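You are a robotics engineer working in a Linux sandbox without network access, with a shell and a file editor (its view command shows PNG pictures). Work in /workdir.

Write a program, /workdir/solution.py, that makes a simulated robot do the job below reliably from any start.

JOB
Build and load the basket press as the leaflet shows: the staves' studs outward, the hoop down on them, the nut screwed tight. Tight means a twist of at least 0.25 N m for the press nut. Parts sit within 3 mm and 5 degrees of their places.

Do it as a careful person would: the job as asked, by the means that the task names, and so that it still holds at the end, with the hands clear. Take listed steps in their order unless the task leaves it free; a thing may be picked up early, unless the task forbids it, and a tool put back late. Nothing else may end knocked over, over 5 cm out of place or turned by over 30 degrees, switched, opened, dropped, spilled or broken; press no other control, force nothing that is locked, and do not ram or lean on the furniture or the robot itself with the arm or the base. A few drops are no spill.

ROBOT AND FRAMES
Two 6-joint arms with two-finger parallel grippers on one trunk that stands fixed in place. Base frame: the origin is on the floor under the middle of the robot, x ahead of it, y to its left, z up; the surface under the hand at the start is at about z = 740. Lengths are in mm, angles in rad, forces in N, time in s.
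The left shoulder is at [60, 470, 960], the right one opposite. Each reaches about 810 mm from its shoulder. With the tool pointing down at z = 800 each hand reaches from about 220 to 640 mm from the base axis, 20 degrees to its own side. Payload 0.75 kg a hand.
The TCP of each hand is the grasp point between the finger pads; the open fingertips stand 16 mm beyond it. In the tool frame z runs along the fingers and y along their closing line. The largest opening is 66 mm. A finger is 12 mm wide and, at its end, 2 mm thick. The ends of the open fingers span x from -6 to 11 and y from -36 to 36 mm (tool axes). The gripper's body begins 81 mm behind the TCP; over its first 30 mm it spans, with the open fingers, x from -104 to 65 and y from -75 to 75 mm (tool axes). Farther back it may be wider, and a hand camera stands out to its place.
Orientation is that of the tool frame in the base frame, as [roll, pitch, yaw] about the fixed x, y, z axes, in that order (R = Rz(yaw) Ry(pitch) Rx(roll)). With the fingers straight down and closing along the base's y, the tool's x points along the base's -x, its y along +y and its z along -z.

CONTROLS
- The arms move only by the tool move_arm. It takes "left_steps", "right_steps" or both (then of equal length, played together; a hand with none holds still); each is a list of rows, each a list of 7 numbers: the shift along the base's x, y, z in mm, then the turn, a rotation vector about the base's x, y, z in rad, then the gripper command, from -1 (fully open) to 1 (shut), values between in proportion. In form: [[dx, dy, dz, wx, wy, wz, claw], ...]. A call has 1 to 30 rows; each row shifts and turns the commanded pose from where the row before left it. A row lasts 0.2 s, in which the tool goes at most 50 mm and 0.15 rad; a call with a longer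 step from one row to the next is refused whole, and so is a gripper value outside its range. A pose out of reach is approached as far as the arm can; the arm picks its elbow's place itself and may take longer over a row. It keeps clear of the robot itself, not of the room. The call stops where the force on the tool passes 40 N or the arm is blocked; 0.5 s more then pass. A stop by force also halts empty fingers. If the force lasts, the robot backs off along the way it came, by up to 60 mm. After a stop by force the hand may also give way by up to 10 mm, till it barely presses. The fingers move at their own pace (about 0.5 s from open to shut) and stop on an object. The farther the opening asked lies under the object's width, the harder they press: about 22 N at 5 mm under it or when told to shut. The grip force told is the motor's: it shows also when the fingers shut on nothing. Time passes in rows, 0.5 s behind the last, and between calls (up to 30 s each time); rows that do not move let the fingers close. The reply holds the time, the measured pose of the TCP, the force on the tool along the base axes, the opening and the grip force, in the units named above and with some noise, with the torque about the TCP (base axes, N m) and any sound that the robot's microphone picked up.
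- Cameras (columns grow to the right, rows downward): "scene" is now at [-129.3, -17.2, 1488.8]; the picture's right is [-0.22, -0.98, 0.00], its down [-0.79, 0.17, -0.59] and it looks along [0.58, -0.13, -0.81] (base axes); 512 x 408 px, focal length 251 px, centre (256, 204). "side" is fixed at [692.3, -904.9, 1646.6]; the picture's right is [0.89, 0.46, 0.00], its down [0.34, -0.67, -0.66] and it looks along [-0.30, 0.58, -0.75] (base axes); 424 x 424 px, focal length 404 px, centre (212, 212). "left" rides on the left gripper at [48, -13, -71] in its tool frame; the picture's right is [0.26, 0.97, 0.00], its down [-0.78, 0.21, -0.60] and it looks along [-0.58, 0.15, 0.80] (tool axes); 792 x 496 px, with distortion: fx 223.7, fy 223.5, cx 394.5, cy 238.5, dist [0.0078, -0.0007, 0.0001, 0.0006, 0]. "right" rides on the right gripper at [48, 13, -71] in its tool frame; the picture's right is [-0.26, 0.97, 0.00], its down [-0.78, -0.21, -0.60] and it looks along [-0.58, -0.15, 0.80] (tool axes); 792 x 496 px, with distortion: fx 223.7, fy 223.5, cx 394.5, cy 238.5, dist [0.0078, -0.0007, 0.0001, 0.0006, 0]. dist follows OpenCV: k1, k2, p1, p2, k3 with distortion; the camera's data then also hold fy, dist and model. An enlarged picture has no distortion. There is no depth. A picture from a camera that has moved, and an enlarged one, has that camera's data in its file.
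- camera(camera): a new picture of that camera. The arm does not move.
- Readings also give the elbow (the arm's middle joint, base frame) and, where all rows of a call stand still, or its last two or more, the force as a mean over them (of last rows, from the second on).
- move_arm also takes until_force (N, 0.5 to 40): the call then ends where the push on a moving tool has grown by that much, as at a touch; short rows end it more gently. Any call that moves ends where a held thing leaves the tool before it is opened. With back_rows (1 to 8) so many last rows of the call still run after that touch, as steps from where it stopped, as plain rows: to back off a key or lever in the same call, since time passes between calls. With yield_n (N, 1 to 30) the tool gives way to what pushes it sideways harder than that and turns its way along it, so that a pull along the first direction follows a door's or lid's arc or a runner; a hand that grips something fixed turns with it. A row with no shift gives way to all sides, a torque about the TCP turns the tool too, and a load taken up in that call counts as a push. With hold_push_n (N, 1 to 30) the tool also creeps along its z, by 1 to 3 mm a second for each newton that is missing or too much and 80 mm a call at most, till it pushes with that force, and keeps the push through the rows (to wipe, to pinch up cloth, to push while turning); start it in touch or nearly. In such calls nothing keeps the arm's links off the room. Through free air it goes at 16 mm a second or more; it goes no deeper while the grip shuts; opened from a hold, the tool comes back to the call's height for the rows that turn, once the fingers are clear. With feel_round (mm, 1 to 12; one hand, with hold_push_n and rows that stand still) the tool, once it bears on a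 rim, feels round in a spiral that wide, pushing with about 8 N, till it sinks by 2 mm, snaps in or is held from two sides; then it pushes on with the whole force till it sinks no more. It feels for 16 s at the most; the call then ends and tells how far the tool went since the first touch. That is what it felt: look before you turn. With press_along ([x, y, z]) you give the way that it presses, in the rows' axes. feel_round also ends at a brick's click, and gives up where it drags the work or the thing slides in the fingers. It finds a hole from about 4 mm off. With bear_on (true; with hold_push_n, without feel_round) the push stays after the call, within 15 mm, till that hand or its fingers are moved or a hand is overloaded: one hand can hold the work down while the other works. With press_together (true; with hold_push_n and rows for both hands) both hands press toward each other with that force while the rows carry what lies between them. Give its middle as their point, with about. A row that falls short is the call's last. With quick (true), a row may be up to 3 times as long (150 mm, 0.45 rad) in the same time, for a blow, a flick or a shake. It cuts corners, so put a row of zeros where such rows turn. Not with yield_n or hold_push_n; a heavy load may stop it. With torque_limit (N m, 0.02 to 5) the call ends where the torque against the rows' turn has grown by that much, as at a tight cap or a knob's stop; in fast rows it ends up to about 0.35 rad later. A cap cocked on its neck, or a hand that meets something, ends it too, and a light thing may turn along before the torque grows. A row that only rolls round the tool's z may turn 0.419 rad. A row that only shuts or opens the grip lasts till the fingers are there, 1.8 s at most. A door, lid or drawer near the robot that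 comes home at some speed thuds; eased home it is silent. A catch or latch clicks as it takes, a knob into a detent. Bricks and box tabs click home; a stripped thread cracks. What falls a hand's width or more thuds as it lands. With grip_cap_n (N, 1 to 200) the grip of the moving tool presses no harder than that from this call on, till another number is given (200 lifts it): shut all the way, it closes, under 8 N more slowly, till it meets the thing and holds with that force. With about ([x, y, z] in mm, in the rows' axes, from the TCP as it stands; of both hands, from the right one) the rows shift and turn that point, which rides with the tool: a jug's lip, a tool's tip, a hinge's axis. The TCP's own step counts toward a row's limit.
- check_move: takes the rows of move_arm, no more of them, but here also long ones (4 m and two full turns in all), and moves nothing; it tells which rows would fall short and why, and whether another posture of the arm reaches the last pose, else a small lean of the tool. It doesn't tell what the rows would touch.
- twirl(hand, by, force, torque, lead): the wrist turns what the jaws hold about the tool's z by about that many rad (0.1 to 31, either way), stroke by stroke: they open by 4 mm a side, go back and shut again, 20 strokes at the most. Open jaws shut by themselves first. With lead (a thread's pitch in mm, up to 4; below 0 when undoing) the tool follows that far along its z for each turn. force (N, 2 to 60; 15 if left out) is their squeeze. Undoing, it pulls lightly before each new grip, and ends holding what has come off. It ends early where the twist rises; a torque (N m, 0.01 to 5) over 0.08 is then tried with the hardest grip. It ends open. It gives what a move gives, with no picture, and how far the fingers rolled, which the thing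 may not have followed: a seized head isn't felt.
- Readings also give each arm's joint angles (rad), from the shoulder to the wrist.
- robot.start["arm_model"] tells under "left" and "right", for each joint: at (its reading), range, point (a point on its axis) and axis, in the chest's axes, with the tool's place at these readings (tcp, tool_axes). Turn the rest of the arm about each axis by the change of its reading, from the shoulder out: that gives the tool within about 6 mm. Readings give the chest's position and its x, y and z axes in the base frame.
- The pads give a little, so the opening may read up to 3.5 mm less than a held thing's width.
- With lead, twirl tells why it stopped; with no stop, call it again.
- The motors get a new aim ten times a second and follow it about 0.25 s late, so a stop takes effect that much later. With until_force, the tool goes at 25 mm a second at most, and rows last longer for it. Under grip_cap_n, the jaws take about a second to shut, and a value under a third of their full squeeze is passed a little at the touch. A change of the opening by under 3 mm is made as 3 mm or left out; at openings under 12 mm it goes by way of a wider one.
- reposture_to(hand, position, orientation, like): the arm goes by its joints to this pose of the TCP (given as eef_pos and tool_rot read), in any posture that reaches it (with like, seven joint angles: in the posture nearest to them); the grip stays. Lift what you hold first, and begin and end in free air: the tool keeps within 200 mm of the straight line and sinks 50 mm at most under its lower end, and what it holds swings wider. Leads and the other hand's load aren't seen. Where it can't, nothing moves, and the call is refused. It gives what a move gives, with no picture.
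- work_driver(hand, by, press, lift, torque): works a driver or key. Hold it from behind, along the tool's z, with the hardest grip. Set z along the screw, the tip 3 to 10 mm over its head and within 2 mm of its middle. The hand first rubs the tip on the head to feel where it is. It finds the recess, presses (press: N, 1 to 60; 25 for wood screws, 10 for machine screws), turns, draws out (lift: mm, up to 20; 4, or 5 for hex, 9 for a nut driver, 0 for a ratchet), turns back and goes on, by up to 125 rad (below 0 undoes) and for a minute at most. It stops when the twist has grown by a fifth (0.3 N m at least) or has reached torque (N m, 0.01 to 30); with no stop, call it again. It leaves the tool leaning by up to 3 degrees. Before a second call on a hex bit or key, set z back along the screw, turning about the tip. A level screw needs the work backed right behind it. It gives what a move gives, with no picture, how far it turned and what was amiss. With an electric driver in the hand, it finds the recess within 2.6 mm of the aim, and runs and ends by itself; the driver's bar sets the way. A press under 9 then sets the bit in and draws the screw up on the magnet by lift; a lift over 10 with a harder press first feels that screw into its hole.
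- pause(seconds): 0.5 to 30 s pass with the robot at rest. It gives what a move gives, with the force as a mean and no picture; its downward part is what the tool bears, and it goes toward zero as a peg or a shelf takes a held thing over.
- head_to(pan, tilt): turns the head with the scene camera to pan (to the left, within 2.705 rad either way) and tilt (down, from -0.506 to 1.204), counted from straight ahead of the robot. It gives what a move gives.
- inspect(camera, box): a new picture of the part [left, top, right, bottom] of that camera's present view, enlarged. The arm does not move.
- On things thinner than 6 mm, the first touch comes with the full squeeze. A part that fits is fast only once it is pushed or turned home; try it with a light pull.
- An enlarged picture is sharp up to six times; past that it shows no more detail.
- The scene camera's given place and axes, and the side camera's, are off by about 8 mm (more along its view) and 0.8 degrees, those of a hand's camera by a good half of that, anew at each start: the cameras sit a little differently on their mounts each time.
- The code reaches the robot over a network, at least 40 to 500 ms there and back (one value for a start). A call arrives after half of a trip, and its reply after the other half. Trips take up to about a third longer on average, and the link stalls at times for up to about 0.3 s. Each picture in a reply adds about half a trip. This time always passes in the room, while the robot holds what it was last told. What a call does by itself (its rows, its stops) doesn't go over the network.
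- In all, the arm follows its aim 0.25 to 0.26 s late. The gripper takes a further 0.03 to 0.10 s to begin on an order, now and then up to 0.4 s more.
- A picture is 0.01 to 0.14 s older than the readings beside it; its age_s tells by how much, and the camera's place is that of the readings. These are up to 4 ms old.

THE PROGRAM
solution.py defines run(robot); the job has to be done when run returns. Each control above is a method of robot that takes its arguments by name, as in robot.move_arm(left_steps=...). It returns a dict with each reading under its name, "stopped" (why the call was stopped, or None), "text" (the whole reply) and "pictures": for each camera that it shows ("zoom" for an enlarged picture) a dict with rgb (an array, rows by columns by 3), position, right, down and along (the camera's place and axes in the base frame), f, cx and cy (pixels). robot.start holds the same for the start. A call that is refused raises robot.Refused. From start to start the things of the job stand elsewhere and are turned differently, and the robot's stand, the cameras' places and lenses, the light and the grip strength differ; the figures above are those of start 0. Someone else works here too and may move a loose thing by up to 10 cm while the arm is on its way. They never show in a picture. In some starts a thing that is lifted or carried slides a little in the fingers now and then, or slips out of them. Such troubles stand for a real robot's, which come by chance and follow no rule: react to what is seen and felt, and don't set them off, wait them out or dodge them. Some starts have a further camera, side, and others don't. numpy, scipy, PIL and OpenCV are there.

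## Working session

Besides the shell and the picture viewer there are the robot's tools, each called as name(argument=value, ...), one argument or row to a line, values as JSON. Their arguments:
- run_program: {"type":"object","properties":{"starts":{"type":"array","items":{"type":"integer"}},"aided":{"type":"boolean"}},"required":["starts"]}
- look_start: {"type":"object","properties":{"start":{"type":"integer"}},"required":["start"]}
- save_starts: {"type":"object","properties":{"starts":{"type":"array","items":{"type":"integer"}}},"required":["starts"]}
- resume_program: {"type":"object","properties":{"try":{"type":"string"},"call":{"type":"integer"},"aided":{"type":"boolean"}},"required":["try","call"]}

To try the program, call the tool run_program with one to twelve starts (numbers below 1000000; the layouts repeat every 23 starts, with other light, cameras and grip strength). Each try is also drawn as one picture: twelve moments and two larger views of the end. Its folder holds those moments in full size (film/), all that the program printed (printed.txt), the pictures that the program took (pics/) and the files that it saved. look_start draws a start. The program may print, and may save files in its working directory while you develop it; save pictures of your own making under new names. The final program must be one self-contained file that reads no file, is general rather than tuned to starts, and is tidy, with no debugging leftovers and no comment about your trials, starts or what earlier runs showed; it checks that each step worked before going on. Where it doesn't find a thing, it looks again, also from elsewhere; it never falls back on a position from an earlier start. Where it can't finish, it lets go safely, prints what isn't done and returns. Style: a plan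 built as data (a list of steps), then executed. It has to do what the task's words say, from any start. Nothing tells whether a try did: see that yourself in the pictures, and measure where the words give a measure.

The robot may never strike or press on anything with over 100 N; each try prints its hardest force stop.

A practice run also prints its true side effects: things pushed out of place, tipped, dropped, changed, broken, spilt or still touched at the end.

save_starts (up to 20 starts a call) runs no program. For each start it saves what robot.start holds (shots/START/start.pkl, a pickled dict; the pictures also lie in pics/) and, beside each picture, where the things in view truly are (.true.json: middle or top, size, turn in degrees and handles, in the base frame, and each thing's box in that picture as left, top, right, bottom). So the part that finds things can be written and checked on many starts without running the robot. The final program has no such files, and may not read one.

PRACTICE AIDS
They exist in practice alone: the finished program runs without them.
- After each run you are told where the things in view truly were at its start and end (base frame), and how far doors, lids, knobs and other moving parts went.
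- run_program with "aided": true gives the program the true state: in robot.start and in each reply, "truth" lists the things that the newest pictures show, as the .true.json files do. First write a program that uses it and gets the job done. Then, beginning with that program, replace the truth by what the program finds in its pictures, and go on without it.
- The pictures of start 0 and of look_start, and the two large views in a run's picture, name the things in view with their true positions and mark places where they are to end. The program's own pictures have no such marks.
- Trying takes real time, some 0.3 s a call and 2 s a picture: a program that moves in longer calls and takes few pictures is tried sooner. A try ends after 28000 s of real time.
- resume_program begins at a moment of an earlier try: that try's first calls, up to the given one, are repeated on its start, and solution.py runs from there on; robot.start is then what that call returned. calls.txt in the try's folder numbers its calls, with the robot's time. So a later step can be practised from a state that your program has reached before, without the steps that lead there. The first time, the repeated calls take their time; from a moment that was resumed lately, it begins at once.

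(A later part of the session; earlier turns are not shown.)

```bash
cd /workdir; cat src/1_geo.py src/2_parts.py
```

```text
"""Build and load the basket press with two arms, guided by edge models of its parts."""
from collections import namedtuple
from copy import copy
from functools import lru_cache
from itertools import cycle, product

import cv2
import numpy as np
from scipy.optimize import least_squares
from scipy.spatial import ConvexHull
from scipy.spatial.transform import Rotation

cv2.setNumThreads(1)
PI = np.pi


# ---------------------------------------------------------------- poses (4 x 4, mm and rad)

def pose(rot=np.eye(3), at=(0, 0, 0)):
    rot, at = np.asarray(rot), np.asarray(at)
    m = np.zeros(np.broadcast_shapes(rot.shape[:-2], at.shape[:-1]) + (4, 4))
    m[..., :3, :3], m[..., :3, 3], m[..., 3, 3] = rot, at, 1
    return m


def shift(x=0.0, y=0.0, z=0.0):
    return pose(at=np.stack(np.broadcast_arrays(x, y, z), -1))


def turn(axis, angle):
    i, j = {"x": (1, 2), "y": (2, 0), "z": (0, 1)}[axis]
    m = np.zeros(np.shape(angle) + (4, 4)) + np.eye(4)
    m[..., i, i] = m[..., j, j] = np.cos(angle)
    m[..., j, i], m[..., i, j] = np.sin(angle), -np.sin(angle)
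    return m


def inv(m):
    back = np.swapaxes(m[..., :3, :3], -1, -2)
    return pose(back, -(back @ m[..., :3, 3:])[..., 0])


def carry(m, points):
    moved = np.asarray(points, float) @ np.swapaxes(m[..., :3, :3], -1, -2)
    return moved + (m[:3, 3] if m.ndim == 2 else m[..., None, :3, 3])


def twist(six):
    """The pose that shifts by the first three numbers and turns by the last three."""
    six = np.array(six, float)
    return pose(Rotation.from_rotvec(six[..., 3:]).as_matrix(), six[..., :3])


def untwist(m):
    return np.concatenate([m[..., :3, 3], Rotation.from_matrix(m[..., :3, :3]).as_rotvec()], -1)


def length(v):
    return np.linalg.norm(v, axis=-1)


def unit(v):
    return v / np.maximum(length(v), 1e-9)[..., None]


# ---------------------------------------------------------------- solid models

def prism(outline, *heights):
    return np.array([(x, y, z) for x, y in outline for z in heights], float)


def cuboid(x0, x1, y0, y1, z0, z1):
    return prism([(x0, y0), (x1, y0), (x1, y1), (x0, y1)], z0, z1)


def lathe(*profile, sides=24):
    """The convex solid through circles of the given (radius, height)."""
    a = (np.arange(sides) + 0.5) * 2 * PI / sides
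    return np.vstack([prism(r * np.c_[np.cos(a), np.sin(a)], z) for r, z in profile])


def around(solid, count):
    return [carry(turn("z", 2 * PI * k / count), solid) for k in range(count)]


def ring(*profile, sides):
    """A many-sided ring with a convex section of (apothem, height) points."""
    return around([(r, s * r * np.tan(PI / sides), z) for r, z in profile for s in (-1, 1)], sides)


def wall(inner, outer, z0, z1, sides):
    return ring((inner, z0), (outer, z0), (outer, z1), (inner, z1), sides=sides)


def mirrored(solid):
    return [np.array(solid, float), np.array(solid) * (-1.0, 1, 1)]


class Bulk:
    """A union of convex solids."""

    def __init__(self, solids):
        self.solids = list(solids)
        planes = [np.unique(ConvexHull(solid).equations.round(6), axis=0) for solid in self.solids]
        self.planes = np.vstack(planes)
        self.first = np.cumsum([0] + [len(p) for p in planes[:-1]])
        self.corners = np.vstack(self.solids)
        self.low, self.high = self.corners.min(0), self.corners.max(0)
        self.middle = (self.low + self.high) / 2
        self.radius = length(self.corners - self.middle).max()

    def distance(self, points):
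        """A lower bound of each point's distance, negative inside."""
        heights = self.planes[:, :3] @ points.T + self.planes[:, 3:]
        return np.maximum.reduceat(heights, self.first).min(0) if len(points) else np.zeros(0)

    def hides(self, eye, points, grow=-0.15):
        """Which of the points this bulk, grown by some mm, hides from the eye."""
        rays = points - eye
        near = length(np.cross(rays, self.middle - eye)) < (self.radius + 5) * length(rays)
        hidden = np.zeros(len(points), bool)
        if near.any():
            height = (self.planes[:, :3] @ eye + self.planes[:, 3] - grow)[:, None]
            slope = self.planes[:, :3] @ rays[near].T + 1e-12
            cut = -height / slope
            enter = np.maximum.reduceat(np.where(slope < 0, cut, 0), self.first)
            leave = np.minimum.reduceat(np.where(slope > 0, cut, 1), self.first)
            hidden[near] = (enter < np.minimum(leave, 1)).any(0)
        return hidden


class Shape(Bulk):
    """A bulk with points along the edges that a camera can see, and a plainer bulk to keep clear of."""

    def __init__(self, solids, step=2.0, plain=None):
        super().__init__(solids)
        self.bulk = Bulk(plain) if plain else self
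        rng, rows = np.random.default_rng(0), []
        volumes = np.array([ConvexHull(solid).volume for solid in self.solids])
        self.inside = np.array([rng.dirichlet(np.full(len(self.solids[k]), 0.5)) @ self.solids[k]
                                for k in rng.choice(len(volumes), 60, p=volumes / volumes.sum())])
        for solid in self.solids:
            hull = ConvexHull(solid)
            for i, k in np.ndindex(hull.neighbors.shape):
                j = hull.neighbors[i, k]
                n1, n2 = hull.equations[[i, j], :3]
                if j > i and n1 @ n2 < 0.9999:
                    a, b = solid[np.delete(hull.simplices[i], k)]
                    count = max(1, round(length(b - a) / step))
                    rows += [(a + (b - a) * (s + 0.5) / count, unit(b - a), n1, n2) for s in range(count)]
        points, along, n1, n2 = np.array(rows).transpose(1, 0, 2)
        filled = np.mean([self.distance(points + 0.3 * (np.cos(a) * n1 + np.sin(a) * np.cross(along, n1))) < 0
                          for a in (np.arange(72) + 0.5) * PI / 36], axis=0)
        crease = np.abs(filled - 0.5) > 0.06
        keep = (filled < 0.9) & (crease | ((filled < 0.49) & ((n1 * n2).sum(1) > 0.8)))
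        self.points, self.along, self.n1, self.n2, self.crease = (a[keep] for a in (points, along, n1, n2, crease))

    def edges(self, eye):
        """The numbers of the edge points that are in sight of the eye."""
        rays = eye - self.points
        outline = (self.n1 * rays).sum(1) * (self.n2 * rays).sum(1) < 0
        index = np.flatnonzero(self.crease | outline)
        return index[~self.hides(eye, self.points[index])]


# ---------------------------------------------------------------- the things of the job

BENCH = 740.0                             # the bench top, in the base frame
FLOOR, RING, SPINDLE = 50.0, 66.0, 188.5  # the press's floor, its ring of slots, its spindle's tip
LEAFLET_LEAN = 0.4


def press_shape():
    gusset = prism([(51.6, 18.4), (62.3, 18.4), (62.3, 25.8), (51.6, 21.37)], FLOOR, RING)
    gusset = np.vstack([gusset, carry(turn("z", PI / 4), gusset * (1, -1, 1))])
    feet = around(cuboid(80.5, 117.3, -11.9, 11.9, 0, 6.5), 3)
    return Shape(wall(48.7, 51.6, FLOOR, RING, 8) + wall(62.3, 66.8, FLOOR, RING, 8) + around(gusset, 8)
                 + ring((86.8, FLOOR), (93.2, FLOOR), (95.8, 64), (90.5, 64), sides=40)
                 + [lathe((93.48, FLOOR), (60, 38), sides=40), lathe((6.95, FLOOR), (6.95, 98.7)),
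                    lathe((7.1, 98.7), (7.1, SPINDLE - 2), (5.1, SPINDLE)),
                    cuboid(-5.6, 5.6, -48.7, 48.7, FLOOR, 61.5)] + feet,
                 3, feet + [lathe((60, 0), (97, 45), (97, RING), sides=16), cuboid(-118, -90, -7, 7, 38, 56),
                            lathe((7.3, RING), (7.3, SPINDLE), sides=12)])


def rack_shape():
    xs = [-115] + [55 * k + s for k in (-1.5, -0.5, 0.5, 1.5) for s in (-19, 19)] + [115]
    bars = [cuboid(-115, 115, a, b, 0, 23.7) for a, b in ((-55, -36), (-24, 24), (36, 55))]
    posts = [cuboid(a, b, y - 6, y + 6, 0, 23.7) for a, b in zip(xs[::2], xs[1::2]) for y in (-30, 30)]
    return Shape(bars + posts, 3, [cuboid(-115, 115, -55, 55, 0, 24)])


SHAPES = {
    "press": press_shape(),
    "rack": rack_shape(),
    "leaflet": Shape([np.vstack([cuboid(0, 200, -216, 216, 0, 1), cuboid(110, 125, -216, 216, 280, 281)])], 8),
    "parcel": Shape([np.vstack(mirrored(prism([(45.5, -18), (45.5, -7.5), (19.6, 18.4)], 0.4, 79)))]),
    "stave": Shape([np.vstack(mirrored([(17.85, y, z) for y, z in
                                        ((-4.9, 0), (4.9, 0), (4.9, 98.5), (2, 104), (-4.9, 104))])),
                    cuboid(-6.8, 6.8, 4.9, 9.8, 67.7, 73.6)]),
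    "hoop": Shape(wall(63, 66.1, 0, 15.6, 8) + mirrored(cuboid(66.1, 91.8, -3, 3, 0, 15.6)), 3),
    "board": Shape(mirrored(prism([(8.4, -24.9), (50.4, -24.9), (50.4, -4.8), (20.8, 24.8), (8.4, 24.8)], 0, 11.8))
                   + [cuboid(-8.4, 8.4, -17.3, 24.8, 0, 11.8), cuboid(-6.7, 6.7, -9.4, 18, 11.8, 26.3)]),
    "block": Shape([cuboid(-12.9, 12.9, -33.8, 33.8, 0, 25.6)]),
    "nut": Shape([lathe((28.1, 0), (28.1, 3.7), sides=32), lathe((13.1, 3.7), (13.1, 24))]
                 + wall(7.1, 13, 24, 25.9, 24) + mirrored(cuboid(11.2, 29.5, -2.9, 2.9, 10.4, 30.8))),
}

# How the two log tints (red over blue, green over both) of each thing differ from the bench's.
TINTS = {"press": (-0.4, 0.5), "rack": (-0.55, 0.0), "parcel": (0.24, 0.09),
         "stave": (0.38, 0.11), "hoop": (0.3, -0.45), "board": (0.2, 0.07), "block": (0.05, -0.13), "nut": (0.5, 0.3)}

DOWN = turn("y", PI)                      # the tool with its fingers straight down
PAD = np.array([4.0, 0.0, 9.0])           # the middle of the finger pads, in the tool frame

Grasp = namedtuple("Grasp", "pose width gap cost seating")  # seating: a further cost for work in the press
Kind = namedtuple("Kind", "grasps rests seats twins entries gate slack play leeway")


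def pinches(point, heading, width, gap, leans, cost=0.0, seating=0.0):
    """Grasps with the pads at a point of a part: both ways round, leaning about the closing line."""
    return [Grasp(shift(*point) @ turn("z", heading + flip) @ DOWN @ turn("y", np.radians(lean)) @ shift(*-PAD),
                  width, gap, cost, seating) for flip in (0, PI) for lean in leans]


LEANS = range(-75, 76, 15)
SAME, HALF_TURN = np.eye(4), turn("z", PI)


def telltale(kind, count, turns):
    """The last solids of a shape, the rest of it, and turns of the part that only those solids tell apart."""
    solids = SHAPES[kind].solids
    return Shape(solids[-count:], 1.5), Bulk(solids[:-count]), np.array(turns)


TELLTALES = {"stave": telltale("stave", 1, [end @ side for end in (SAME, shift(z=104) @ DOWN) for side in (SAME, HALF_TURN)]),
             "press": telltale("press", 4, turn("z", np.arange(8) * PI / 4)),
             "hoop": telltale("hoop", 2, turn("z", np.arange(4) * PI / 4)),
             "nut": telltale("nut", 2, turn("z", np.arange(18) * PI / 18))}

HUB_GRASP = pinches((0, 0, 16), 0, 26, 7, [0])[0]
PITCH, NUT_HOME, TIGHT = 2.0, FLOOR + 118, 0.45   # the thread's pitch, the blocks' top, the twist aimed at (N m)

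# grasps: in the part's frame. rests: how it can lie on the bench. seats: its places in the press's frame.
# twins: turns that make no difference there. entries: where it may hover before it goes in, from its seat.
# gate: the height over its seat at which it gets narrow. slack: how well it has to be centred there.
# play: how far off it may seem when it is down. leeway: how far off it may be once it is let go.
KINDS = {
    "parcel": Kind(
        grasps=[g for x in (-15, 0, 15) for g in pinches((x, 0, 71), 0, 36.4, 5, LEANS, 0.3 * (x != 0))
                + pinches((x, 0, 76), 0, 36.4, 4, LEANS, 1.2)],
        rests=[SAME], seats=[turn("z", side * PI / 2) @ shift(0, 27.5, FLOOR) for side in (1, -1)],
        twins=[SAME], entries=[(0, 16, 34), (0, 6, 100)], gate=16, slack=1.0, play=1.2, leeway=2.1),
    "stave": Kind(
        grasps=pinches((0, 0, 92), 0, 10, 7, LEANS) + pinches((0, 0, 91), PI / 2, 36, 5, LEANS, 2.5, 4)
        + [g for x in (-10, 10) for g in pinches((x, 0, 94), 0, 10, 7, (-68, -52, 52, 68), 0.6)]
        + [g for y, z in product((-5, 5), (30, 55, 85))
           for g in pinches((0, y, z), PI / 2, 36, 5, range(-150, 151, 12), 3, 5)],
        rests=[SAME, shift(0, 52, 4.9) @ turn("x", PI / 2), shift(0, -52, 4.9) @ turn("x", 0.072 - PI / 2)],
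        seats=[turn("z", k * PI / 4) @ shift(0, 57, FLOOR) for k in range(8)],
        twins=[SAME], entries=[(0, 18, 36), (0, 0, 40), (0, 0, 120)], gate=16, slack=0.7, play=3.5, leeway=2.4),
    "hoop": Kind(
        grasps=[g for x in (-77, 77) for g in pinches((x, 0, 9.5), 0, 6, 6, LEANS)]
        + [g for a in np.arange(8) * PI / 4 if abs(np.cos(a)) < 0.9
           for g in pinches((64.5 * np.cos(a), 64.5 * np.sin(a), 9.5), a + PI / 2, 3, 6, LEANS, 1.0)],
        rests=[SAME], seats=[turn("z", PI / 2) @ shift(z=FLOOR + 73.8)],
        twins=[SAME, HALF_TURN], entries=[(0, 0, 52), (0, 0, 80)], gate=29, slack=1.2, play=4.5, leeway=2.2),
    "board": Kind(
        grasps=[g for y in (-1.5, 5) for g in pinches((0, y, 21), PI / 2, 13.4, 6, LEANS, 0.7 * (y > 0))],
        rests=[SAME], seats=[turn("z", side * PI / 2) @ shift(0, 25.5, FLOOR + 80) for side in (1, -1)],
        twins=[SAME], entries=[(0, 14, 42), (0, 0, 75)], gate=24, slack=0.8, play=3.0, leeway=2.2),
    "block": Kind(
        grasps=[g for y in (-21, 21) for g in pinches((0, y, 24), PI / 2, 26, 4, LEANS, 0.2)]
        + pinches((0, 0, 16), PI / 2, 26, 6, LEANS),
        rests=[SAME], seats=[shift(-side, side * 21.3, FLOOR + 92) @ turn("z", PI / 2) for side in (1, -1)],
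        twins=[SAME, HALF_TURN], entries=[(12, 0, 32), (-12, 0, 32), (0, 0, 62)], gate=14.5, slack=0.9, play=1.4,
        leeway=1.6),
    "nut": Kind(
        grasps=[g for a in (-0.45, 0, 0.45) for g in pinches((0, 0, 16), a, 26, 6, LEANS, 2 * abs(a))]
        + [g for x in (-22, 22) for g in pinches((x, 0, 23), 0, 6, 6, LEANS, 2.0)],
        rests=[SAME], seats=[shift(z=SPINDLE - 9)],
        twins=[turn("z", k * PI / 6) for k in range(12)], entries=[(0, 0, 28)], gate=9, slack=0.7, play=2.0, leeway=2.2),
}
```

```bash
cd /workdir; cat src/3_views.py src/4_find.py
```

```text
# ---------------------------------------------------------------- pictures, and models fitted to their edges

Fit = namedtuple("Fit", "motion share count covariance")


class View:
    """A picture with its pinhole camera; colours are kept as log brightness and two log tints."""

    def __init__(self, rgb, f, centre, camera, screens=()):
        self.rgb, self.f, self.centre, self.camera = rgb, f, np.array(centre, float), camera
        self.screens = list(screens)
        r, g, b = np.log(rgb.astype(np.float32) + 14).transpose(2, 0, 1)
        self.colour = np.dstack([(r + g + b) / 3, r - b, 2 * g - r - b])
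        self.size = np.array(rgb.shape[1::-1])

    def reduced(self, times):
        rgb = cv2.resize(self.rgb, None, fx=1 / times, fy=1 / times, interpolation=cv2.INTER_AREA)
        return View(rgb, self.f / times, (self.centre + 0.5) / times - 0.5, self.camera, self.screens)

    def pixels(self, points):
        """The pixels of points that are given in the camera's frame."""
        return self.f * points[..., :2] / np.maximum(points[..., 2:], 1) + self.centre

    def project(self, points):
        return self.pixels(carry(inv(self.camera), points))

    def shows(self, pixels, margin=3):
        return ((pixels > margin) & (pixels < self.size - 1 - margin)).all(-1)

    def rays(self, pixels):
        flat = (np.asarray(pixels) - self.centre) / self.f
        return np.concatenate([flat, np.ones_like(flat[..., :1])], -1) @ self.camera[:3, :3].T

    def ground(self, pixels, height):
        """Where the pixels' rays meet a level plane."""
        rays, eye = self.rays(pixels), self.camera[:3, 3]
        return eye + rays * (height - eye[2]) / np.minimum(rays[..., 2:], -1e-3)

    def clear(self, points, screens=()):
        """Which of the points (base frame) no screen hides; a screen is (bulk, pose, margin)."""
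        seen = np.ones(len(points), bool)
        for bulk, where, grow in [*self.screens, *screens]:
            local = inv(where)
            seen[seen] = ~bulk.hides(carry(local, self.camera[:3, 3]), carry(local, points[seen]), grow)
        return seen


def sample(image, pixels):
    pixels = np.asarray(pixels, np.float32)
    return cv2.remap(image, pixels[..., 0], pixels[..., 1], cv2.INTER_LINEAR, borderMode=cv2.BORDER_REPLICATE)


def sight(view, shape, where, screens=(), most=300):
    """Edge points of a shape that a view shows: base frame, pixels, and normals in the picture."""
    index = shape.edges(carry(inv(where), view.camera[:3, 3]))
    local = inv(view.camera) @ where
    points = carry(local, shape.points[index])
    index = index[view.shows(view.pixels(points)) & (points[:, 2] > 10)]
    index = index[view.clear(carry(where, shape.points[index]), screens)]
    points = carry(local, shape.points[index])
    pixels = view.pixels(points)
    along = view.pixels(points + 0.1 * shape.along[index] @ local[:3, :3].T) - pixels
    weight = np.minimum(1, length(along) * points[:, 2] / (0.06 * view.f))
    keep = np.random.default_rng(0).random(len(index)) < weight * most / max(weight.sum(), 1)
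    return carry(where, shape.points[index[keep]]), pixels[keep], unit(along[keep])[:, ::-1] * (1, -1)


def crossings(view, pixels, normals, span):
    """The edges that cross each normal: their offsets (px) and strengths (0 to 1), strongest first."""
    steps = np.arange(-span - 4, span + 5)[None, :, None]
    along = normals[:, None, ::-1] * (1, -1)
    lines = pixels[:, None] + steps * normals[:, None]
    left, middle, right = (sum(sample(view.colour, lines + (side + k) * along) for k in (-1, 0, 1)) / 3
                           for side in (-3, 0, 3))
    kernel = np.array([[-0.1, -0.45, -0.75, 0, 0.75, 0.45, 0.1]], np.float32) / 1.3
    across = length(cv2.filter2D((left + middle + right) / 3, -1, kernel))
    askew = length(cv2.blur(left - right, (3, 1)))
    a, b, c = across[:, 3:-5], across[:, 4:-4], across[:, 5:-3]
    clean = np.maximum(b - 0.6 * askew[:, 4:-4], 0)
    strength = np.where((b > a) & (b >= c), clean ** 2 / (clean ** 2 + 0.09 ** 2), 0)
    offset = np.arange(-span, span + 1) + np.clip(0.5 * (c - a) / np.maximum(2 * b - a - c, 1e-6), -0.5, 0.5)
    best = np.argsort(-strength, axis=1)[:, :2 + span // 3]
    return np.take_along_axis(offset, best, 1), np.take_along_axis(strength, best, 1)


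def levers(view, frame, points, normals):
    """How far points (base frame) move along their picture normals for a small twist of the frame."""
    p = carry(inv(view.camera), points)
    pull = np.c_[normals, -(normals * p[:, :2]).sum(1) / p[:, 2]] * view.f / p[:, 2:]
    pull = pull @ view.camera[:3, :3].T @ frame[:3, :3]
    return np.c_[pull, np.cross(carry(inv(frame), points), pull)]


def consensus(lever, offset, strength, mean, starts, width):
    """The change of unknowns (each of spread 1 about its mean) that lays most points on edges."""
    rng = np.random.default_rng(1)
    values, axes = np.linalg.eigh(lever.T @ lever / len(lever))
    size = np.minimum(1.0, 1.2 * width / np.sqrt(np.maximum(values, 1e-9)))
    z = (rng.normal(size=(starts, len(mean))) * size * rng.uniform(0.3, 1, (starts, 1))) @ axes.T
    z[0] = 0
    trust = min(1.0, 80 / len(lever))
    for sigma in np.geomspace(width, 1.0, 7):
        miss = offset - (z @ lever.T)[..., None]
        weight = strength * np.exp(-0.5 * (miss / sigma) ** 2)
        weight *= trust / sigma ** 2 / (0.25 + weight.sum(2, keepdims=True))
        normal = (lever.T * weight.sum(2)[:, None]) @ lever + np.eye(len(mean))
        z = np.linalg.solve(normal, ((weight * offset).sum(2) @ lever + mean)[..., None])[..., 0]
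    miss = offset - (z @ lever.T)[..., None]
    hits = (strength * np.exp(-0.5 * (miss / 1.3) ** 2)).max(2)
    best = np.argmax(hits.sum(1) * trust - 0.25 * ((z - mean) ** 2).sum(1))
    return z[best], hits[best].mean(), np.linalg.inv(normal[best])


def outlines(view, bodies, screens=()):
    """What sight gives, for several bodies (shape, pose) that may hide each other."""
    parts = [sight(view, shape, where, [(s, w, 0.0) for j, (s, w) in enumerate(bodies) if j != k] + list(screens),
                   400 if shape is SHAPES["press"] else 250) for k, (shape, where) in enumerate(bodies)]
    return [np.concatenate(column) for column in zip(*parts)]


def align(views, bodies, frame, spread, screens=(), spans=(10, 4), starts=60, start=np.eye(4)):
    """Move bodies as one, about a frame and within a spread, till their edges lie on those of the views."""
    spread = np.array(spread, float)
    total = untwist(inv(frame) @ start @ frame)
    for span in spans:
        motion = frame @ twist(total) @ inv(frame)
        found = []
        for view in views:
            points, pixels, normals = outlines(view, [(s, motion @ w) for s, w in bodies], screens)
            if len(points) >= 12:
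                found.append((levers(view, motion @ frame, points, normals), *crossings(view, pixels, normals, span)))
        if not found:
            return Fit(motion, 0.0, 0, np.diag(spread ** 2))
        lever, offset, strength = (np.concatenate(column) for column in zip(*found))
        step, share, covariance = consensus(lever * spread, offset, strength, -total / spread, starts, span / 3)
        total = untwist(twist(total) @ twist(step * spread))
        starts = max(6, starts // 4)
    return Fit(frame @ twist(total) @ inv(frame), share, len(lever), covariance * np.outer(spread, spread))


def edge_maps(view, blur):
    """For eight directions, how clearly an edge crosses each pixel."""
    smooth = cv2.GaussianBlur(view.colour, (0, 0), 0.8)
    gx, gy = (cv2.Sobel(smooth, -1, *d, scale=0.25) for d in ((1, 0), (0, 1)))
    xx, xy, yy = (cv2.GaussianBlur((a * b).sum(2), (0, 0), 0.8) for a, b in ((gx, gx), (gx, gy), (gy, gy)))
    power = np.hypot(xx - yy, 2 * xy) + 1e-9
    level = power / (power + 0.08 ** 2)
    maps = []
    for a in np.arange(8) * PI / 4:
        agree = ((xx - yy) * np.float32(np.cos(a)) + 2 * xy * np.float32(np.sin(a))) / power
        crest = level * np.maximum(agree, 0) ** 2
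        maps.append(cv2.GaussianBlur(crest - 0.7 * cv2.blur(crest, (15, 15)), (0, 0), blur))
    return np.array(maps)


def direction(normals):
    return np.round(np.arctan2(normals[..., 1], normals[..., 0]) * 8 / PI).astype(int) % 8


def hunt(view, bodies, frame, spread, screens=(), tries=4):
    """Like align, for bodies that may lie far from where they are expected in the picture."""
    ray = carry(inv(view.camera), frame[:3, 3])
    small = view.reduced(max(1, round(view.f / ray[2] / 1.3)))
    _, pixels, normals = outlines(small, bodies, screens)
    if len(pixels) < 12:
        return Fit(np.eye(4), 0.0, 0, np.diag(np.square(spread)))
    reach = int(min(120, 3 * max(spread[:3]) * small.f / ray[2] + 4))
    maps = np.pad(edge_maps(small, 1.2), ((0, 0), (reach, reach), (reach, reach)))
    score = sum(maps[k, v:v + 2 * reach + 1, u:u + 2 * reach + 1]
                for (u, v), k in zip(pixels.round().astype(int), direction(normals)))
    peaks = np.argwhere(score >= cv2.dilate(score, np.ones((7, 7))))
    fits = []
    for v, u in peaks[np.argsort(-score[tuple(peaks.T)])[:tries]] - reach:
        moved = unit(ray + np.array([u, v, 0]) * ray[2] / small.f) * length(ray)
        fits.append(align([small], bodies, frame, spread, screens, (8, 4), 60,
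                          shift(*view.camera[:3, :3] @ (moved - ray))))
    best = max(fits, key=lambda fit: fit.share * min(1, fit.count / len(pixels)))
    return align([view], bodies, frame, spread, screens, (8, 4), 30, best.motion)


# ---------------------------------------------------------------- finding things on the bench

CELL = 2.5                                         # the grid on which things are sought
LYING = (3, 3, 2.5, 0.005, 0.005, 0.12)            # how far from a place on the grid a thing may lie
Find = namedtuple("Find", "score kind where")


class Thing:
    def __init__(self, kind, where):
        self.kind, self.shape, self.where = kind, SHAPES[kind], where
        self.seat, self.moves = None, 0

    def body(self):
        return self.shape, self.where

    def corners(self):
        return carry(self.where, self.shape.corners)

    def frame(self):
        return pose(at=carry(self.where, self.shape.middle))


class Evidence:
    """For each place over the bench, how well the views agree that an edge runs there."""

    def __init__(self, views, bodies, middle):
        self.sharp, self.views = views, [view.reduced(2) for view in views]
        self.maps = [np.int8(np.round(120 * edge_maps(view, 1.0))) for view in self.views]
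        self.screens, self.layers = [(shape.bulk, where, 2) for shape, where in bodies], {}
        self.grid = np.dstack(np.mgrid[150:825:CELL, -615:615:CELL]).astype(np.float32) + np.float32((0, middle))
        self.coarse = self.grid[3::6, 3::6].reshape(-1, 2)
        wood = prism(np.mgrid[200:620:12, -620:320:12].reshape(2, -1).T, BENCH)
        self.wood = [np.median(np.vstack([self.tints(view, wood), (0.4, 0)]), 0) for view in self.views]

    def tints(self, view, points):
        """The tints at those of the points that a view shows."""
        pixels = view.project(points)
        return sample(view.colour, pixels[None])[0, view.shows(pixels) & view.clear(points, self.screens), 1:]

    def fine(self, values):
        return values.reshape(len(self.grid) // 6, -1).repeat(6, 0).repeat(6, 1)

    def add_layers(self, height, bearings):
        """Work out the agreement over the grid for edges at a height, with each of some bearings."""
        points, coarse = np.dstack([self.grid, np.full_like(self.grid[..., 0], height)]), prism(self.coarse, height)
        totals, count = np.zeros((len(bearings), *self.grid.shape[:2]), np.int16), 0.7
        for view, maps in zip(self.views, self.maps):
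            pixels = view.project(points).round().astype(np.int32)
            seen = view.shows(pixels, 1) & self.fine(view.clear(coarse, self.screens))
            pixels, count = seen * (pixels[..., 1] * view.size[0] + pixels[..., 0]), count + seen
            for total, along in zip(totals, bearings):
                way = view.project(coarse + along) - view.project(coarse)
                total += seen * maps.ravel()[pixels + maps[0].size * self.fine(direction(way[:, ::-1] * (1, -1)))]
        for total, along in zip(totals, bearings):
            self.layers[height, along] = np.pad(np.int8(np.round(total / count)), 100)

    def peaks(self, shape, rest, count):
        """The likeliest poses of a shape that lies on the bench in a given way."""
        eyes = carry(inv(rest), 500 * lathe((0.7, 1), sides=8))
        seen = np.bincount(np.concatenate([shape.edges(eye) for eye in eyes]), minlength=len(shape.points))
        index = np.searchsorted(np.cumsum(seen), np.linspace(1, seen.sum(), 90))
        reach = length(carry(rest, shape.corners)[:, :2]).max()
        poses = turn("z", np.linspace(0, 2 * PI, 4 * round(max(9, reach / 5)), endpoint=False)) @ rest
        stamps = [list(map(stamp, carry(placed, shape.points[index]), shape.along[index] @ placed[:3, :3].T))
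                  for placed in poses]
        wanted = {layer for row in stamps for layer, _ in row} - set(self.layers)
        for height in {height for height, _ in wanted}:
            self.add_layers(height, [along for level, along in wanted if level == height])
        rows, columns = self.grid.shape[:2]
        scores = np.zeros((len(poses), rows, columns), np.int16)
        for score, row in zip(scores, stamps):
            for layer, (i, j) in row:
                score += self.layers[layer][i:i + rows, j:j + columns]
        best = scores.max(0)
        cells = np.argwhere((best >= cv2.dilate(best, np.ones((9, 9)))) & (best > 0))
        return [shift(*self.grid[i, j], BENCH) @ poses[np.argmax(scores[:, i, j])]
                for i, j in cells[np.argsort(-best[tuple(cells.T)])[:count]]]

    def weigh(self, kind, where):
        """Fit a thing from about its pose, and score it by its edges and its tint."""
        shape, tint = SHAPES[kind], np.array(TINTS[kind])
        fit = align(self.sharp, [(shape, where)], pose(at=carry(where, shape.middle)), LYING, self.screens, (6, 3), 20)
        where, scale = fit.motion @ where, tint * (1, 6)
        seen = np.vstack([self.tints(view, carry(where, shape.inside)) - wood for view, wood in zip(self.views, self.wood)])
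        tinted = (seen @ scale > 0.4 * tint @ scale).sum() / (len(seen) + 1)
        return Find(fit.share * fit.count / (fit.count + 25) * min(1, 0.25 + tinted), kind, where)

    def seek(self, kind, rests, count):
        """Scored poses of a kind of thing, the best first."""
        finds = [self.weigh(kind, where) for rest in rests for where in self.peaks(SHAPES[kind], rest, count)]
        return sorted(finds, key=lambda find: -find.score)

    def leaflet(self):
        """The pose at which the leaflet's lower outline has most paper inside it and least outside."""
        view, sheet = self.views[0], turn("y", LEAFLET_LEAN)
        shade = np.median(view.colour[..., 0])
        paper = np.clip((self.wood[0][0] - view.colour[..., 1]) / 0.2, 0, 1) * (view.colour[..., 0] > shade - 0.2)
        paper = cv2.GaussianBlur(paper.astype(np.float32), (0, 0), 2.5)
        inner, outer = (carry(sheet, [(0, y, gap) for y in range(-200, 201, 25)]
                              + [(0, side * (212.5 - gap), z) for side in (-1, 1) for z in range(12, 110, 12)])
                        for gap in (10, -10))
        places, best = pose(at=prism(self.grid[::2, ::2].reshape(-1, 2), BENCH)), Find(0, "leaflet", SAME)
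        for yaw in np.arange(-0.6, 0.6, 0.03):
            poses = places @ turn("z", yaw)
            score = sum(sign * sample(paper, view.project(carry(poses, points)).reshape(len(self.grid) // 2, -1, 2))
                        for sign, points in ((1, inner), (-1, outer))).reshape(len(poses), -1).mean(1)
            if score.max() > best.score:
                best = Find(score.max(), "leaflet", poses[np.argmax(score)])
        return best


def stamp(point, along):
    """The layer (height, bearing) that is nearest to a point of an edge, and the point's cell in that layer."""
    level = abs(along[2]) < 0.3
    height = 4 * round(point[2] / 4) if level else 20 * round(point[2] / 20)
    heading = np.round(np.arctan2(along[1], along[0]) * 8 / PI) % 8 * PI / 8
    bearing = (np.cos(heading), np.sin(heading), 0) if level else np.round(2.4 * along * np.sign(along[2])) + 0.0
    cell = 100 + np.round((point + along * (height - point[2]) * along[2])[:2] / CELL).astype(int)
    return (BENCH + height, tuple(bearing)), cell


def overlap(a, b):
    """Whether two bodies (shape, pose) reach well into each other."""
    return any(first.distance(carry(inv(here) @ there, points)).min() < -depth
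               for (first, here), (second, there) in ((a, b), (b, a))
               for points, depth in ((second.inside, 2), (second.points, 3.5)))


def facing(views, thing, screens, doubt=0):
    """A thing's pose, turned if the views show its stud, lugs, wings or rib elsewhere by more than some doubt."""
    if thing.kind not in TELLTALES:
        return thing.where
    feature, remainder, turns = TELLTALES[thing.kind]
    poses = [where for where in thing.where @ turns if where[2, 2] * thing.where[2, 2] > -0.5]
    evidence = doubt * np.eye(len(poses))[0]
    for (k, where), view in product(enumerate(poses), views):
        _, pixels, normals = sight(view, feature, where, [(remainder, where, -0.15), *screens])
        if len(pixels):
            offset, strength = crossings(view, pixels, normals, 3)
            evidence[k] += ((strength * np.exp(-0.5 * (offset / 1.3) ** 2)).max(1) - 0.3).sum()
    return poses[np.argmax(evidence)]


def registered(view, bodies):
    """A view with its camera moved by the little that lays known bodies on their edges."""
    fit = align([view], [body for body in bodies if body[0] is not SHAPES["leaflet"]], view.camera,
                (2, 2, 2, 0.003, 0.003, 0.003), spans=(8, 4), starts=24)
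    moved = copy(view)
    moved.camera = inv(fit.motion) @ view.camera if fit.share > 0.4 else view.camera
    return moved


def inventory(views, known, wanted, middle, hints=()):
    """Things of the wanted kinds beside the known bodies: on the bench about a y, or at hints (kind, pose)."""
    found, missing = [], list(wanted)
    for least, rests in ((0.55, 1), (0.5, 9), (0.38, 9)):
        bodies = known + [(SHAPES[find.kind], find.where) for find in found]
        views = [registered(view, bodies) for view in views]
        evidence = Evidence(views, bodies, middle)
        finds = [find for kind in set(missing)
                 for find in evidence.seek(kind, KINDS[kind].rests[:rests], missing.count(kind) + 4)]
        finds += [evidence.weigh(kind, where) for kind, where in hints if kind in missing and rests > 1]
        del evidence
        for find in sorted(finds, key=lambda find: -find.score):
            body = (SHAPES[find.kind], find.where)
            if find.score > least and find.kind in missing and not any(overlap(body, other) for other in bodies):
                found.append(find)
                bodies.append(body)
                missing.remove(find.kind)
        if not missing:
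            break
    things = [Thing(find.kind, find.where) for find in found]
    views = [registered(view, bodies) for view in views]
    for thing in things:
        screens = [(*other.body(), 1.5) for other in things if other is not thing]
        screens += [(shape.bulk, where, 2) for shape, where in known]
        for _ in range(2):
            thing.where = align(views, [thing.body()], thing.frame(), LYING, screens, (4, 3), 20).motion @ thing.where
            thing.where = facing(views, thing, screens)
    return things, missing
```

```bash
cd /workdir; cat src/5_arms.py src/6_rig.py
```

```text
# ---------------------------------------------------------------- the robot's cameras and arms

WIDEST = 66.0
JOINT_LOW = np.array([-2.0, -1.6, 0.42, -2.2, 0.2, -3.0])
JOINT_HIGH = np.array([2.0, 1.205, 2.9, 2.2, 2.12, 3.0])
DECK = Bulk([cuboid(-240, 177, -608, 608, 770, 835)])
FINGER = Bulk([[(x, y, z) for x0, x1, y0, y1, z in ((-0.5, 10, 0, 2.2, 16), (-17, 21, 5.8, 26.5, -38))
                for x in (x0, x1) for y in (y0, y1)], cuboid(-23, 25, 6, 26.5, -82, -38)])
PALM = Bulk([cuboid(-36, 32, -75, 75, -112, -81), cuboid(-112, -55, -23, 23, -140, -92),
             cuboid(-60, 30, -28, 28, -228, -112)])
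FOREARM = Bulk([cuboid(-32, 32, -48, 48, 140, 325), cuboid(-25, 25, -32, 32, -25, 140)])
UPPER_ARM = Bulk([cuboid(-22, 22, -40, 40, 0, 240), cuboid(-25, 85, -52, 52, 240, 330)])
SKIN = np.array([(x, y, z) for z in (16, 10, 3, -5, -13, -21, -29, -38, -48, -58, -70)
                 for x in np.linspace(np.interp(-z, (-16, 58), (-0.5, -23)), np.interp(-z, (-16, 50), (10, 24)), 5)
                 for y in (np.interp(-z, (-16, 58), (0, 7)), np.interp(-z, (-16, 38), (2.2, 26.5)))])
HAND_BALLS = np.array([(x, y, -97, 17) for x in (-20, 16) for y in range(-60, 61, 15)]
                      + [(-82, 0, -116, 31), (-48, 0, -122, 18), (40, 0, -95, 14)]
                      + [(0, 0, z, 33) for z in (-130, -155, -180, -205)])
ARM_BALLS = np.array([(0, 0, z, 50 if z > 140 else 35) for z in range(20, 301, 28)])


def fingers(tool, opening, margin):
    return [(FINGER, tool @ np.diag([1.0, side, 1, 1]) @ shift(y=opening / 2), margin) for side in (1, -1)]


def camera_pose(picture):
    u, _, vt = np.linalg.svd(np.array([picture[key] for key in ("right", "down", "along")]).T)
    return pose(u @ vt, picture["position"])


def burden(q):
    """How heavily the arm's weight bears on each joint, about 1 at the most."""
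    upper, fore, hand = np.moveaxis(np.sin(np.cumsum(q[..., [1, 2, 4]], -1) + (0.2, 0, 0)), -1, 0)
    return np.stack(np.broadcast_arrays(0, upper + 0.6 * fore, fore, 0, hand, 0), -1)


class Lag:
    """How far an arm's readings come to rest from their aim: a linear model that is learnt from its moves.

    Its unknowns are the aim's own error (shift and turn), a part that holds only nearby, and each
    joint's sag, friction, and friction under load.
    """

    usual = np.array([(0, 0, 0, 0, 0, 0), (0, 0, 0, 0, 0, 0), (0, 19, 6, 0, 5, 0),
                      (2.2, 2.8, 4, 3.3, 3.5, 3.3), (0, 10, 3, 0, 0, 0)]).ravel() / 1000
    spread = np.array([(3000, 3000, 4000, 8, 8, 8), (1.5, 2, 2, 1.5, 2, 1), (0, 4, 3, 0, 4, 0),
                       (1, 2, 2, 1.5, 2, 1), (0, 3, 1, 0, 1, 0)]).ravel() / 1000
    scatter = np.array([1.5, 2.5, 3, 2.5, 3, 2.5]) / 1000

    def __init__(self, arm):
        self.arm, self.values, self.covariance = arm, self.usual.copy(), np.diag(self.spread ** 2)

    def terms(self, q, way):
        tool, steps = self.arm.chain(q)[2], np.eye(6) * 1e-4
        nudged = self.arm.unfold(np.vstack([twist(steps[:3]) @ tool, tool @ twist(steps[3:])]))
        slopes = (nudged - self.arm.unfold(tool)).T * 1e4
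        return np.hstack([slopes, np.eye(6), *map(np.diag, (burden(q), -way * np.ones(6), -way * np.abs(burden(q))))])

    def at(self, q, way):
        """The lags at these readings, for joints that come rising (way 1) or falling (-1)."""
        return self.terms(q, way) @ self.values

    def forget(self, part, share):
        """Give up a share of what is known of six of the unknowns."""
        kept = np.where(np.arange(30) // 6 == part, np.sqrt(1 - share), 1)
        self.values = self.usual + kept * (self.values - self.usual)
        self.covariance = np.outer(kept, kept) * self.covariance + np.diag((1 - kept ** 2) * self.spread ** 2)

    def learn(self, moved, most):
        """Note the lags after a move through free air, unless the tool ended over some mm from where it should."""
        arm, way = self.arm, np.sign(moved) * (np.abs(moved) > 0.004)
        self.forget(0, 0.002)
        self.forget(1, min(1, 0.03 + 2 * length(moved[:5])))
        terms = self.terms(arm.q, way)
        miss = arm.q - arm.aim - terms @ self.values
        if length((arm.tool(arm.q - miss * np.abs(way)) - arm.tool())[:3, 3]) < most:
            noise = np.diag(self.scatter ** 2 + (way == 0) * (self.at(arm.q, 1) - self.at(arm.q, 0)) ** 2)
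            gain = np.linalg.solve(terms @ self.covariance @ terms.T + noise, terms @ self.covariance).T
            self.values, self.covariance = self.values + gain @ miss, self.covariance - gain @ terms @ self.covariance
            tool, error = arm.chain(arm.aim)[2], self.values[:6]
            arm.aim = arm.unfold(shift(*error[:3]) @ tool @ twist([0, 0, 0, *error[3:]]))
            self.values[:6] = 0


class Camera:
    """A camera whose told place is off by errors that are estimated from pictures."""

    spread = np.array([8, 8, 12, 0.014, 0.014, 0.014])

    def __init__(self, name, start):
        self.name, picture = name, start["pictures"][name]
        self.told = camera_pose(picture)
        self.size = np.array(picture["rgb"].shape[1::-1])
        self.f, self.centre = picture["f"], np.array([picture["cx"], picture["cy"]])
        self.error = np.zeros(len(self.spread))

    def place(self, told, error):
        return told @ twist(error)

    def box(self, points, margin):
        """The part of the picture that shows the points with a margin in mm."""
        local = carry(inv(self.place(self.told, self.error)), points)
        depth = np.maximum(local[:, 2:], 20)
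        low, high = (self.f * (local[:, :2] + side * margin) / depth + self.centre for side in (-1, 1))
        return np.clip(low.min(0), 0, self.size), np.clip(high.max(0), 0, self.size)


class Arm(Camera):
    """An arm with its hand camera. Its errors: base twist, joint offsets, sag, and the camera's mount."""

    spread = np.array([5, 5, 4, 0.003, 0.003, 0.003] + [0.03] * 6 + [0.006] * 3 + [3, 3, 3, 0.007, 0.007, 0.007])

    def __init__(self, name, start):
        super().__init__(name, start)
        self.side = 1 if name == "left" else -1
        self.shoulder = shift(60, 470 * self.side, 960)
        self.mount = np.eye(4)
        self.read(start)
        self.mount = inv(self.told) @ camera_pose(start["pictures"][name])
        self.read(start)
        self.lag = Lag(self)
        self.aim, self.opening = self.q - self.lag.at(self.q, 0), WIDEST
        self.load, self.tried = None, set()
        self.home = shift(260, 400 if name == "left" else -520, 1120) @ DOWN

    def read(self, reply):
        tool = pose(Rotation.from_euler("xyz", reply[self.name + "_tool_rot"]).as_matrix(),
                    reply[self.name + "_eef_pos"])
        self.q, self.told = self.unfold(tool), tool @ self.mount
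        self.width, self.force = reply[self.name + "_gripper_width"], np.array(reply[self.name + "_ft_force"])
        self.torque = reply[self.name + "_ft_torque"][2]

    def chain(self, q):
        """The frames of upper arm, forearm and tool for joint angles, without errors."""
        q = np.moveaxis(q, -1, 0)
        upper = self.shoulder @ turn("z", q[0]) @ turn("y", q[1])
        fore = upper @ shift(59.55, 0, 300) @ turn("y", q[2]) @ turn("z", q[3])
        return upper, fore, fore @ shift(z=300) @ turn("y", q[4]) @ turn("z", q[5]) @ shift(z=199.8)

    def unfold(self, tool):
        """The joint angles for tool poses, without errors; the elbow is straight if they are too far."""
        wrist = tool[..., :3, 3] - 199.8 * tool[..., :3, 2] - self.shoulder[:3, 3]
        upper, crank = np.hypot(59.55, 300), np.arctan2(59.55, 300)
        bend = np.arccos(np.clip((length(wrist) ** 2 - upper ** 2 - 300 ** 2) / (600 * upper), -1, 1))
        q1 = np.arctan2(wrist[..., 1], wrist[..., 0])
        q2 = (np.arctan2(length(wrist[..., :2]), wrist[..., 2]) - crank
              - np.arctan2(300 * np.sin(bend), upper + 300 * np.cos(bend)))
        rest = inv(turn("z", q1) @ turn("y", q2 + bend + crank)) @ tool
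        return np.stack([q1, q2, bend + crank, np.arctan2(rest[..., 1, 2], rest[..., 0, 2]),
                         np.arccos(np.clip(rest[..., 2, 2], -1, 1)),
                         np.arctan2(rest[..., 2, 1], -rest[..., 2, 0])], -1)

    @staticmethod
    def offsets(q, error):
        """How far the joints truly stand from their readings."""
        return error[6:12] + burden(q) * (0, error[12], error[13], 0, error[14], 0)

    def links(self, q, error=None):
        error = self.error if error is None else error
        base = self.shoulder @ twist(error[:6]) @ inv(self.shoulder)
        return [base @ frame for frame in self.chain(q + self.offsets(q, error))]

    def tool(self, q=None):
        """Where the tool truly is at these readings, or now."""
        return self.links(self.q if q is None else q)[2]

    def solve(self, tool):
        """The readings at which the tool truly has these poses."""
        q = self.unfold(self.shoulder @ inv(self.shoulder @ twist(self.error[:6])) @ tool)
        return q - self.offsets(q - self.error[6:12], self.error)

    def lens(self):
        """The hand camera's true pose in the tool frame."""
        return twist(self.error[15:]) @ self.mount

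    def place(self, told, error):
        return self.links(self.unfold(told @ inv(self.mount)), error)[2] @ twist(error[15:]) @ self.mount

    def screens(self, margin):
        """The parts of this arm, as things that hide what lies behind them."""
        upper, fore, tool = self.links(self.q)
        return fingers(tool, self.width, margin) + [(PALM, tool, margin), (FOREARM, fore, margin + 5),
                                                    (UPPER_ARM, upper, margin + 5)]

    def balls(self, q, opening):
        """Balls that stand for the hand and forearm: their middles for each row of readings, and radii."""
        _, fore, tool = self.links(q)
        skin = SKIN + (0, opening / 2, 0)
        hand = np.vstack([HAND_BALLS, (*carry(self.lens(), (0, 0, -8)), 15)])
        middles = [carry(tool, skin), carry(tool, skin * (1, -1, 1)), carry(tool, hand[:, :3]),
                   carry(fore, ARM_BALLS[:, :3])]
        return np.concatenate(middles, 1), np.r_[np.zeros(2 * len(SKIN)), hand[:, 3], ARM_BALLS[:, 3]]

    def aim_for(self, q):
        """The aim that should bring the readings to q; a joint that is about there keeps the lag it has."""
        way = q - self.q
        kept = np.clip(self.q - self.aim, self.lag.at(self.q, 1), self.lag.at(self.q, -1))
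        return q - kept - np.clip(np.abs(way) / 0.003, 0, 1) * (self.lag.at(q, np.sign(way)) - kept)


def within_reach(q):
    """How far (rad) the joints are from their limits; negative if they are past them."""
    return np.minimum(q - JOINT_LOW, JOINT_HIGH - q).min(-1)


Sighting = namedtuple("Sighting", "camera told mark seen weights")


class Calibration:
    """Estimates the cameras' and arms' errors, and where the fixed things are, from sightings of those."""

    def __init__(self, cameras):
        self.cameras, self.marks, self.sightings = cameras, {}, []

    def add(self, camera, told, view, mark, fit):
        seen = inv(view.camera) @ fit.motion @ self.marks[mark]
        lever = np.array([untwist(inv(seen) @ twist(step) @ seen) for step in np.diag([0.4] * 3 + [0.0015] * 3)])
        covariance = 2 * fit.covariance + lever.T @ lever + np.diag([0.1] * 3 + [0.002] * 3) ** 2
        self.sightings.append(Sighting(camera, told, mark, seen, np.linalg.inv(np.linalg.cholesky(covariance))))

    def adjust(self):
        spread = np.concatenate([camera.spread for camera in self.cameras] + [(200, 200, 1)] * len(self.marks))
        cuts = np.cumsum([len(camera.spread) for camera in self.cameras])
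        groups = [[np.array(column) for column in zip(*[(s.told, list(self.marks).index(s.mark), inv(s.seen), s.weights)
                                                        for s in self.sightings if s.camera is camera])]
                  for camera in self.cameras]

        def unpack(x):
            *errors, moves = np.split(x * spread, cuts)
            dx, dy, spin = moves.reshape(-1, 3).T
            return errors, np.array(list(self.marks.values())) @ shift(dx, dy) @ turn("z", spin)

        def misses(x):
            errors, marks = unpack(x)
            found = [x]
            for camera, error, group in zip(self.cameras, errors, groups):
                if group:
                    told, mark, unseen, weights = group
                    found.append((weights @ untwist(unseen @ inv(camera.place(told, error)) @ marks[mark])[..., None]))
            return np.concatenate(found, axis=None)

        first = np.concatenate([camera.error for camera in self.cameras] + [np.zeros(3 * len(self.marks))]) / spread
        best = least_squares(misses, first, loss="soft_l1", f_scale=1.5, ftol=1e-4, max_nfev=25)
        errors, marks = unpack(best.x)
        for camera, error in zip(self.cameras, errors):
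            camera.error = error
        self.marks = dict(zip(self.marks, marks))
        self.residual = best.fun[len(spread):].reshape(-1, 6)


class Trouble(Exception):
    """A step did not go as planned."""


class Rig:
    """The robot: its moves, in calibrated terms, and its pictures."""

    def __init__(self, robot):
        self.robot = robot
        self.scene = Camera("scene", robot.start)
        self.right, self.left = self.arms = [Arm(name, robot.start) for name in ("right", "left")]
        self.calibration = Calibration([self.scene, *self.arms])

    def play(self, arm, aims, opening=None, **options):
        """Send a list of joint aims as rows; tells why the arm was stopped, if it was."""
        arm.opening = arm.opening if opening is None else min(opening, WIDEST)
        first = untwist(inv(arm.chain(arm.aim)[2]) @ arm.chain(aims[0])[2])
        aims = [*np.linspace(arm.aim, aims[0], 2 + int(max(length(first[:3]) / 30, length(first[3:]) / 0.13))), *aims[1:]]
        tools = arm.chain(np.array(aims))[2]
        rows = np.c_[np.diff(tools[:, :3, 3], axis=0), untwist(tools[1:] @ inv(tools[:-1]))[:, 3:],
                     np.full(len(aims) - 1, 1 - 2 * arm.opening / WIDEST)]
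        for first in range(0, len(rows), 30):
            reply = self.robot.move_arm(**{arm.name + "_steps": rows[first:first + 30].tolist()}, **options)
            arm.read(reply)
            if reply["stopped"]:
                arm.aim = arm.q
                arm.lag.forget(0, 0.5)
                return reply["stopped"]
        arm.aim = aims[-1]
        return None

    def sweep(self, arm, stops, opening=None):
        """Go by the joints through a list of readings, easing into each."""
        aims, before = [arm.aim], arm.q
        for q in stops:
            goal = q - arm.lag.at(q, np.sign(q - before))
            tools = arm.chain(np.linspace(aims[-1], goal, 9))[2]
            steps = untwist(inv(tools[:-1]) @ tools[1:])
            count = int(12 * max(length(steps[:, :3]).max() / 42, length(steps[:, 3:]).max() / 0.135)) + 2
            ease = np.arange(1, count + 1)[:, None] / count
            aims += list(aims[-1] + (goal - aims[-1]) * ease ** 2 * (3 - 2 * ease))
            way, before = q - before, q
        stopped = self.play(arm, aims[1:] + aims[-1:], opening)
        if stopped:
            raise Trouble(f"the {arm.name} arm was stopped on its way: {stopped}")
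        arm.lag.learn(way, 60)

    def glide(self, arm, tool, step=8.0, free=True, opening=None, **options):
        """Move the tool in a straight line; free tells that it is to touch nothing."""
        start, before = arm.tool(), arm.q
        whole = untwist(inv(start) @ tool)
        count = int(max(length(whole[:3]) / step, length(whole[3:]) / (0.012 * step))) + 1
        path = arm.solve(start @ twist(whole * np.arange(1, count + 1)[:, None] / count))
        aims = path + arm.aim_for(path[-1]) - path[-1]
        stopped = self.play(arm, [*aims, aims[-1]], opening, **options)
        if free and not stopped:
            arm.lag.learn(path[-1] - before, 6)
        return stopped

    def settle(self, arm, tool, point, sideways, upright=2.0, step=8.0):
        """Bring a point of the tool to within some mm of where it is in that pose; tells if it got there."""
        for left in range(5, -1, -1):
            miss = carry(arm.tool(), point) - carry(tool, point)
            if length(miss[:2]) < sideways and abs(miss[2]) < upright:
                return True
            if left:
                self.glide(arm, tool, step)
        return False

    def lower(self, arm, tool):
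        """Go down to a pose in short stages, till the hand is there or is held up."""
        for height in [*np.arange(arm.tool()[2, 3] - tool[2, 3] - 6, 0, -6), -2]:
            stage = shift(z=height) @ tool
            if self.glide(arm, stage, step=3, free=False) or arm.tool()[2, 3] > stage[2, 3] + 4.5:
                return

    def relax(self, arm):
        """Stop pressing on what the hand touches."""
        self.play(arm, [arm.q - arm.lag.at(arm.q, 0)])

    def grip(self, arm, opening):
        self.play(arm, [arm.aim], opening)

    def shoot(self, camera, low, high):
        """An enlarged picture of a box in a camera's view."""
        zoom = np.clip((camera.size / np.maximum(high - low, 1)).min(), 1, 6)
        half = camera.size / zoom / 2
        middle = np.clip((low + high) / 2, half, camera.size - half)
        box = np.r_[middle - half, middle + half].round().astype(int).tolist()
        picture = self.robot.inspect(camera=camera.name, box=box)["pictures"]["zoom"]
        camera.told = camera_pose(picture)
        screens = [(DECK, SAME, 3)]
        for arm in self.arms:
            screens += arm.screens(1.5)[:2] if arm is camera else arm.screens(6)
        return View(picture["rgb"], picture["f"], (picture["cx"] - 0.5, picture["cy"] - 0.5),
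                    camera.place(camera.told, camera.error), screens)

    def look(self, camera, points, margin=12):
        return self.shoot(camera, *camera.box(points, margin))

    def mosaic(self, camera, low, zoom, columns, rows):
        """A view that is joined from enlarged tiles."""
        tile = camera.size / zoom
        tiles = [[self.shoot(camera, low + tile * (i, j), low + tile * (i + 1, j + 1)) for i in range(columns)]
                 for j in range(rows)]
        first = tiles[0][0]
        return View(np.vstack([np.hstack([view.rgb for view in row]) for row in tiles]),
                    first.f, first.centre, first.camera, first.screens)

    def panorama(self):
        """The whole bench as the head camera sees it."""
        low, high = self.scene.box(cuboid(170, 800, -850, 520, BENCH, BENCH + 110), 0)
        tile = self.scene.size / 4
        counts = np.ceil((high - low) / tile).astype(int)
        low = np.clip((low + high - counts * tile) / 2, 0, self.scene.size - counts * tile).round()
        return self.mosaic(self.scene, low, 4, *counts)
```

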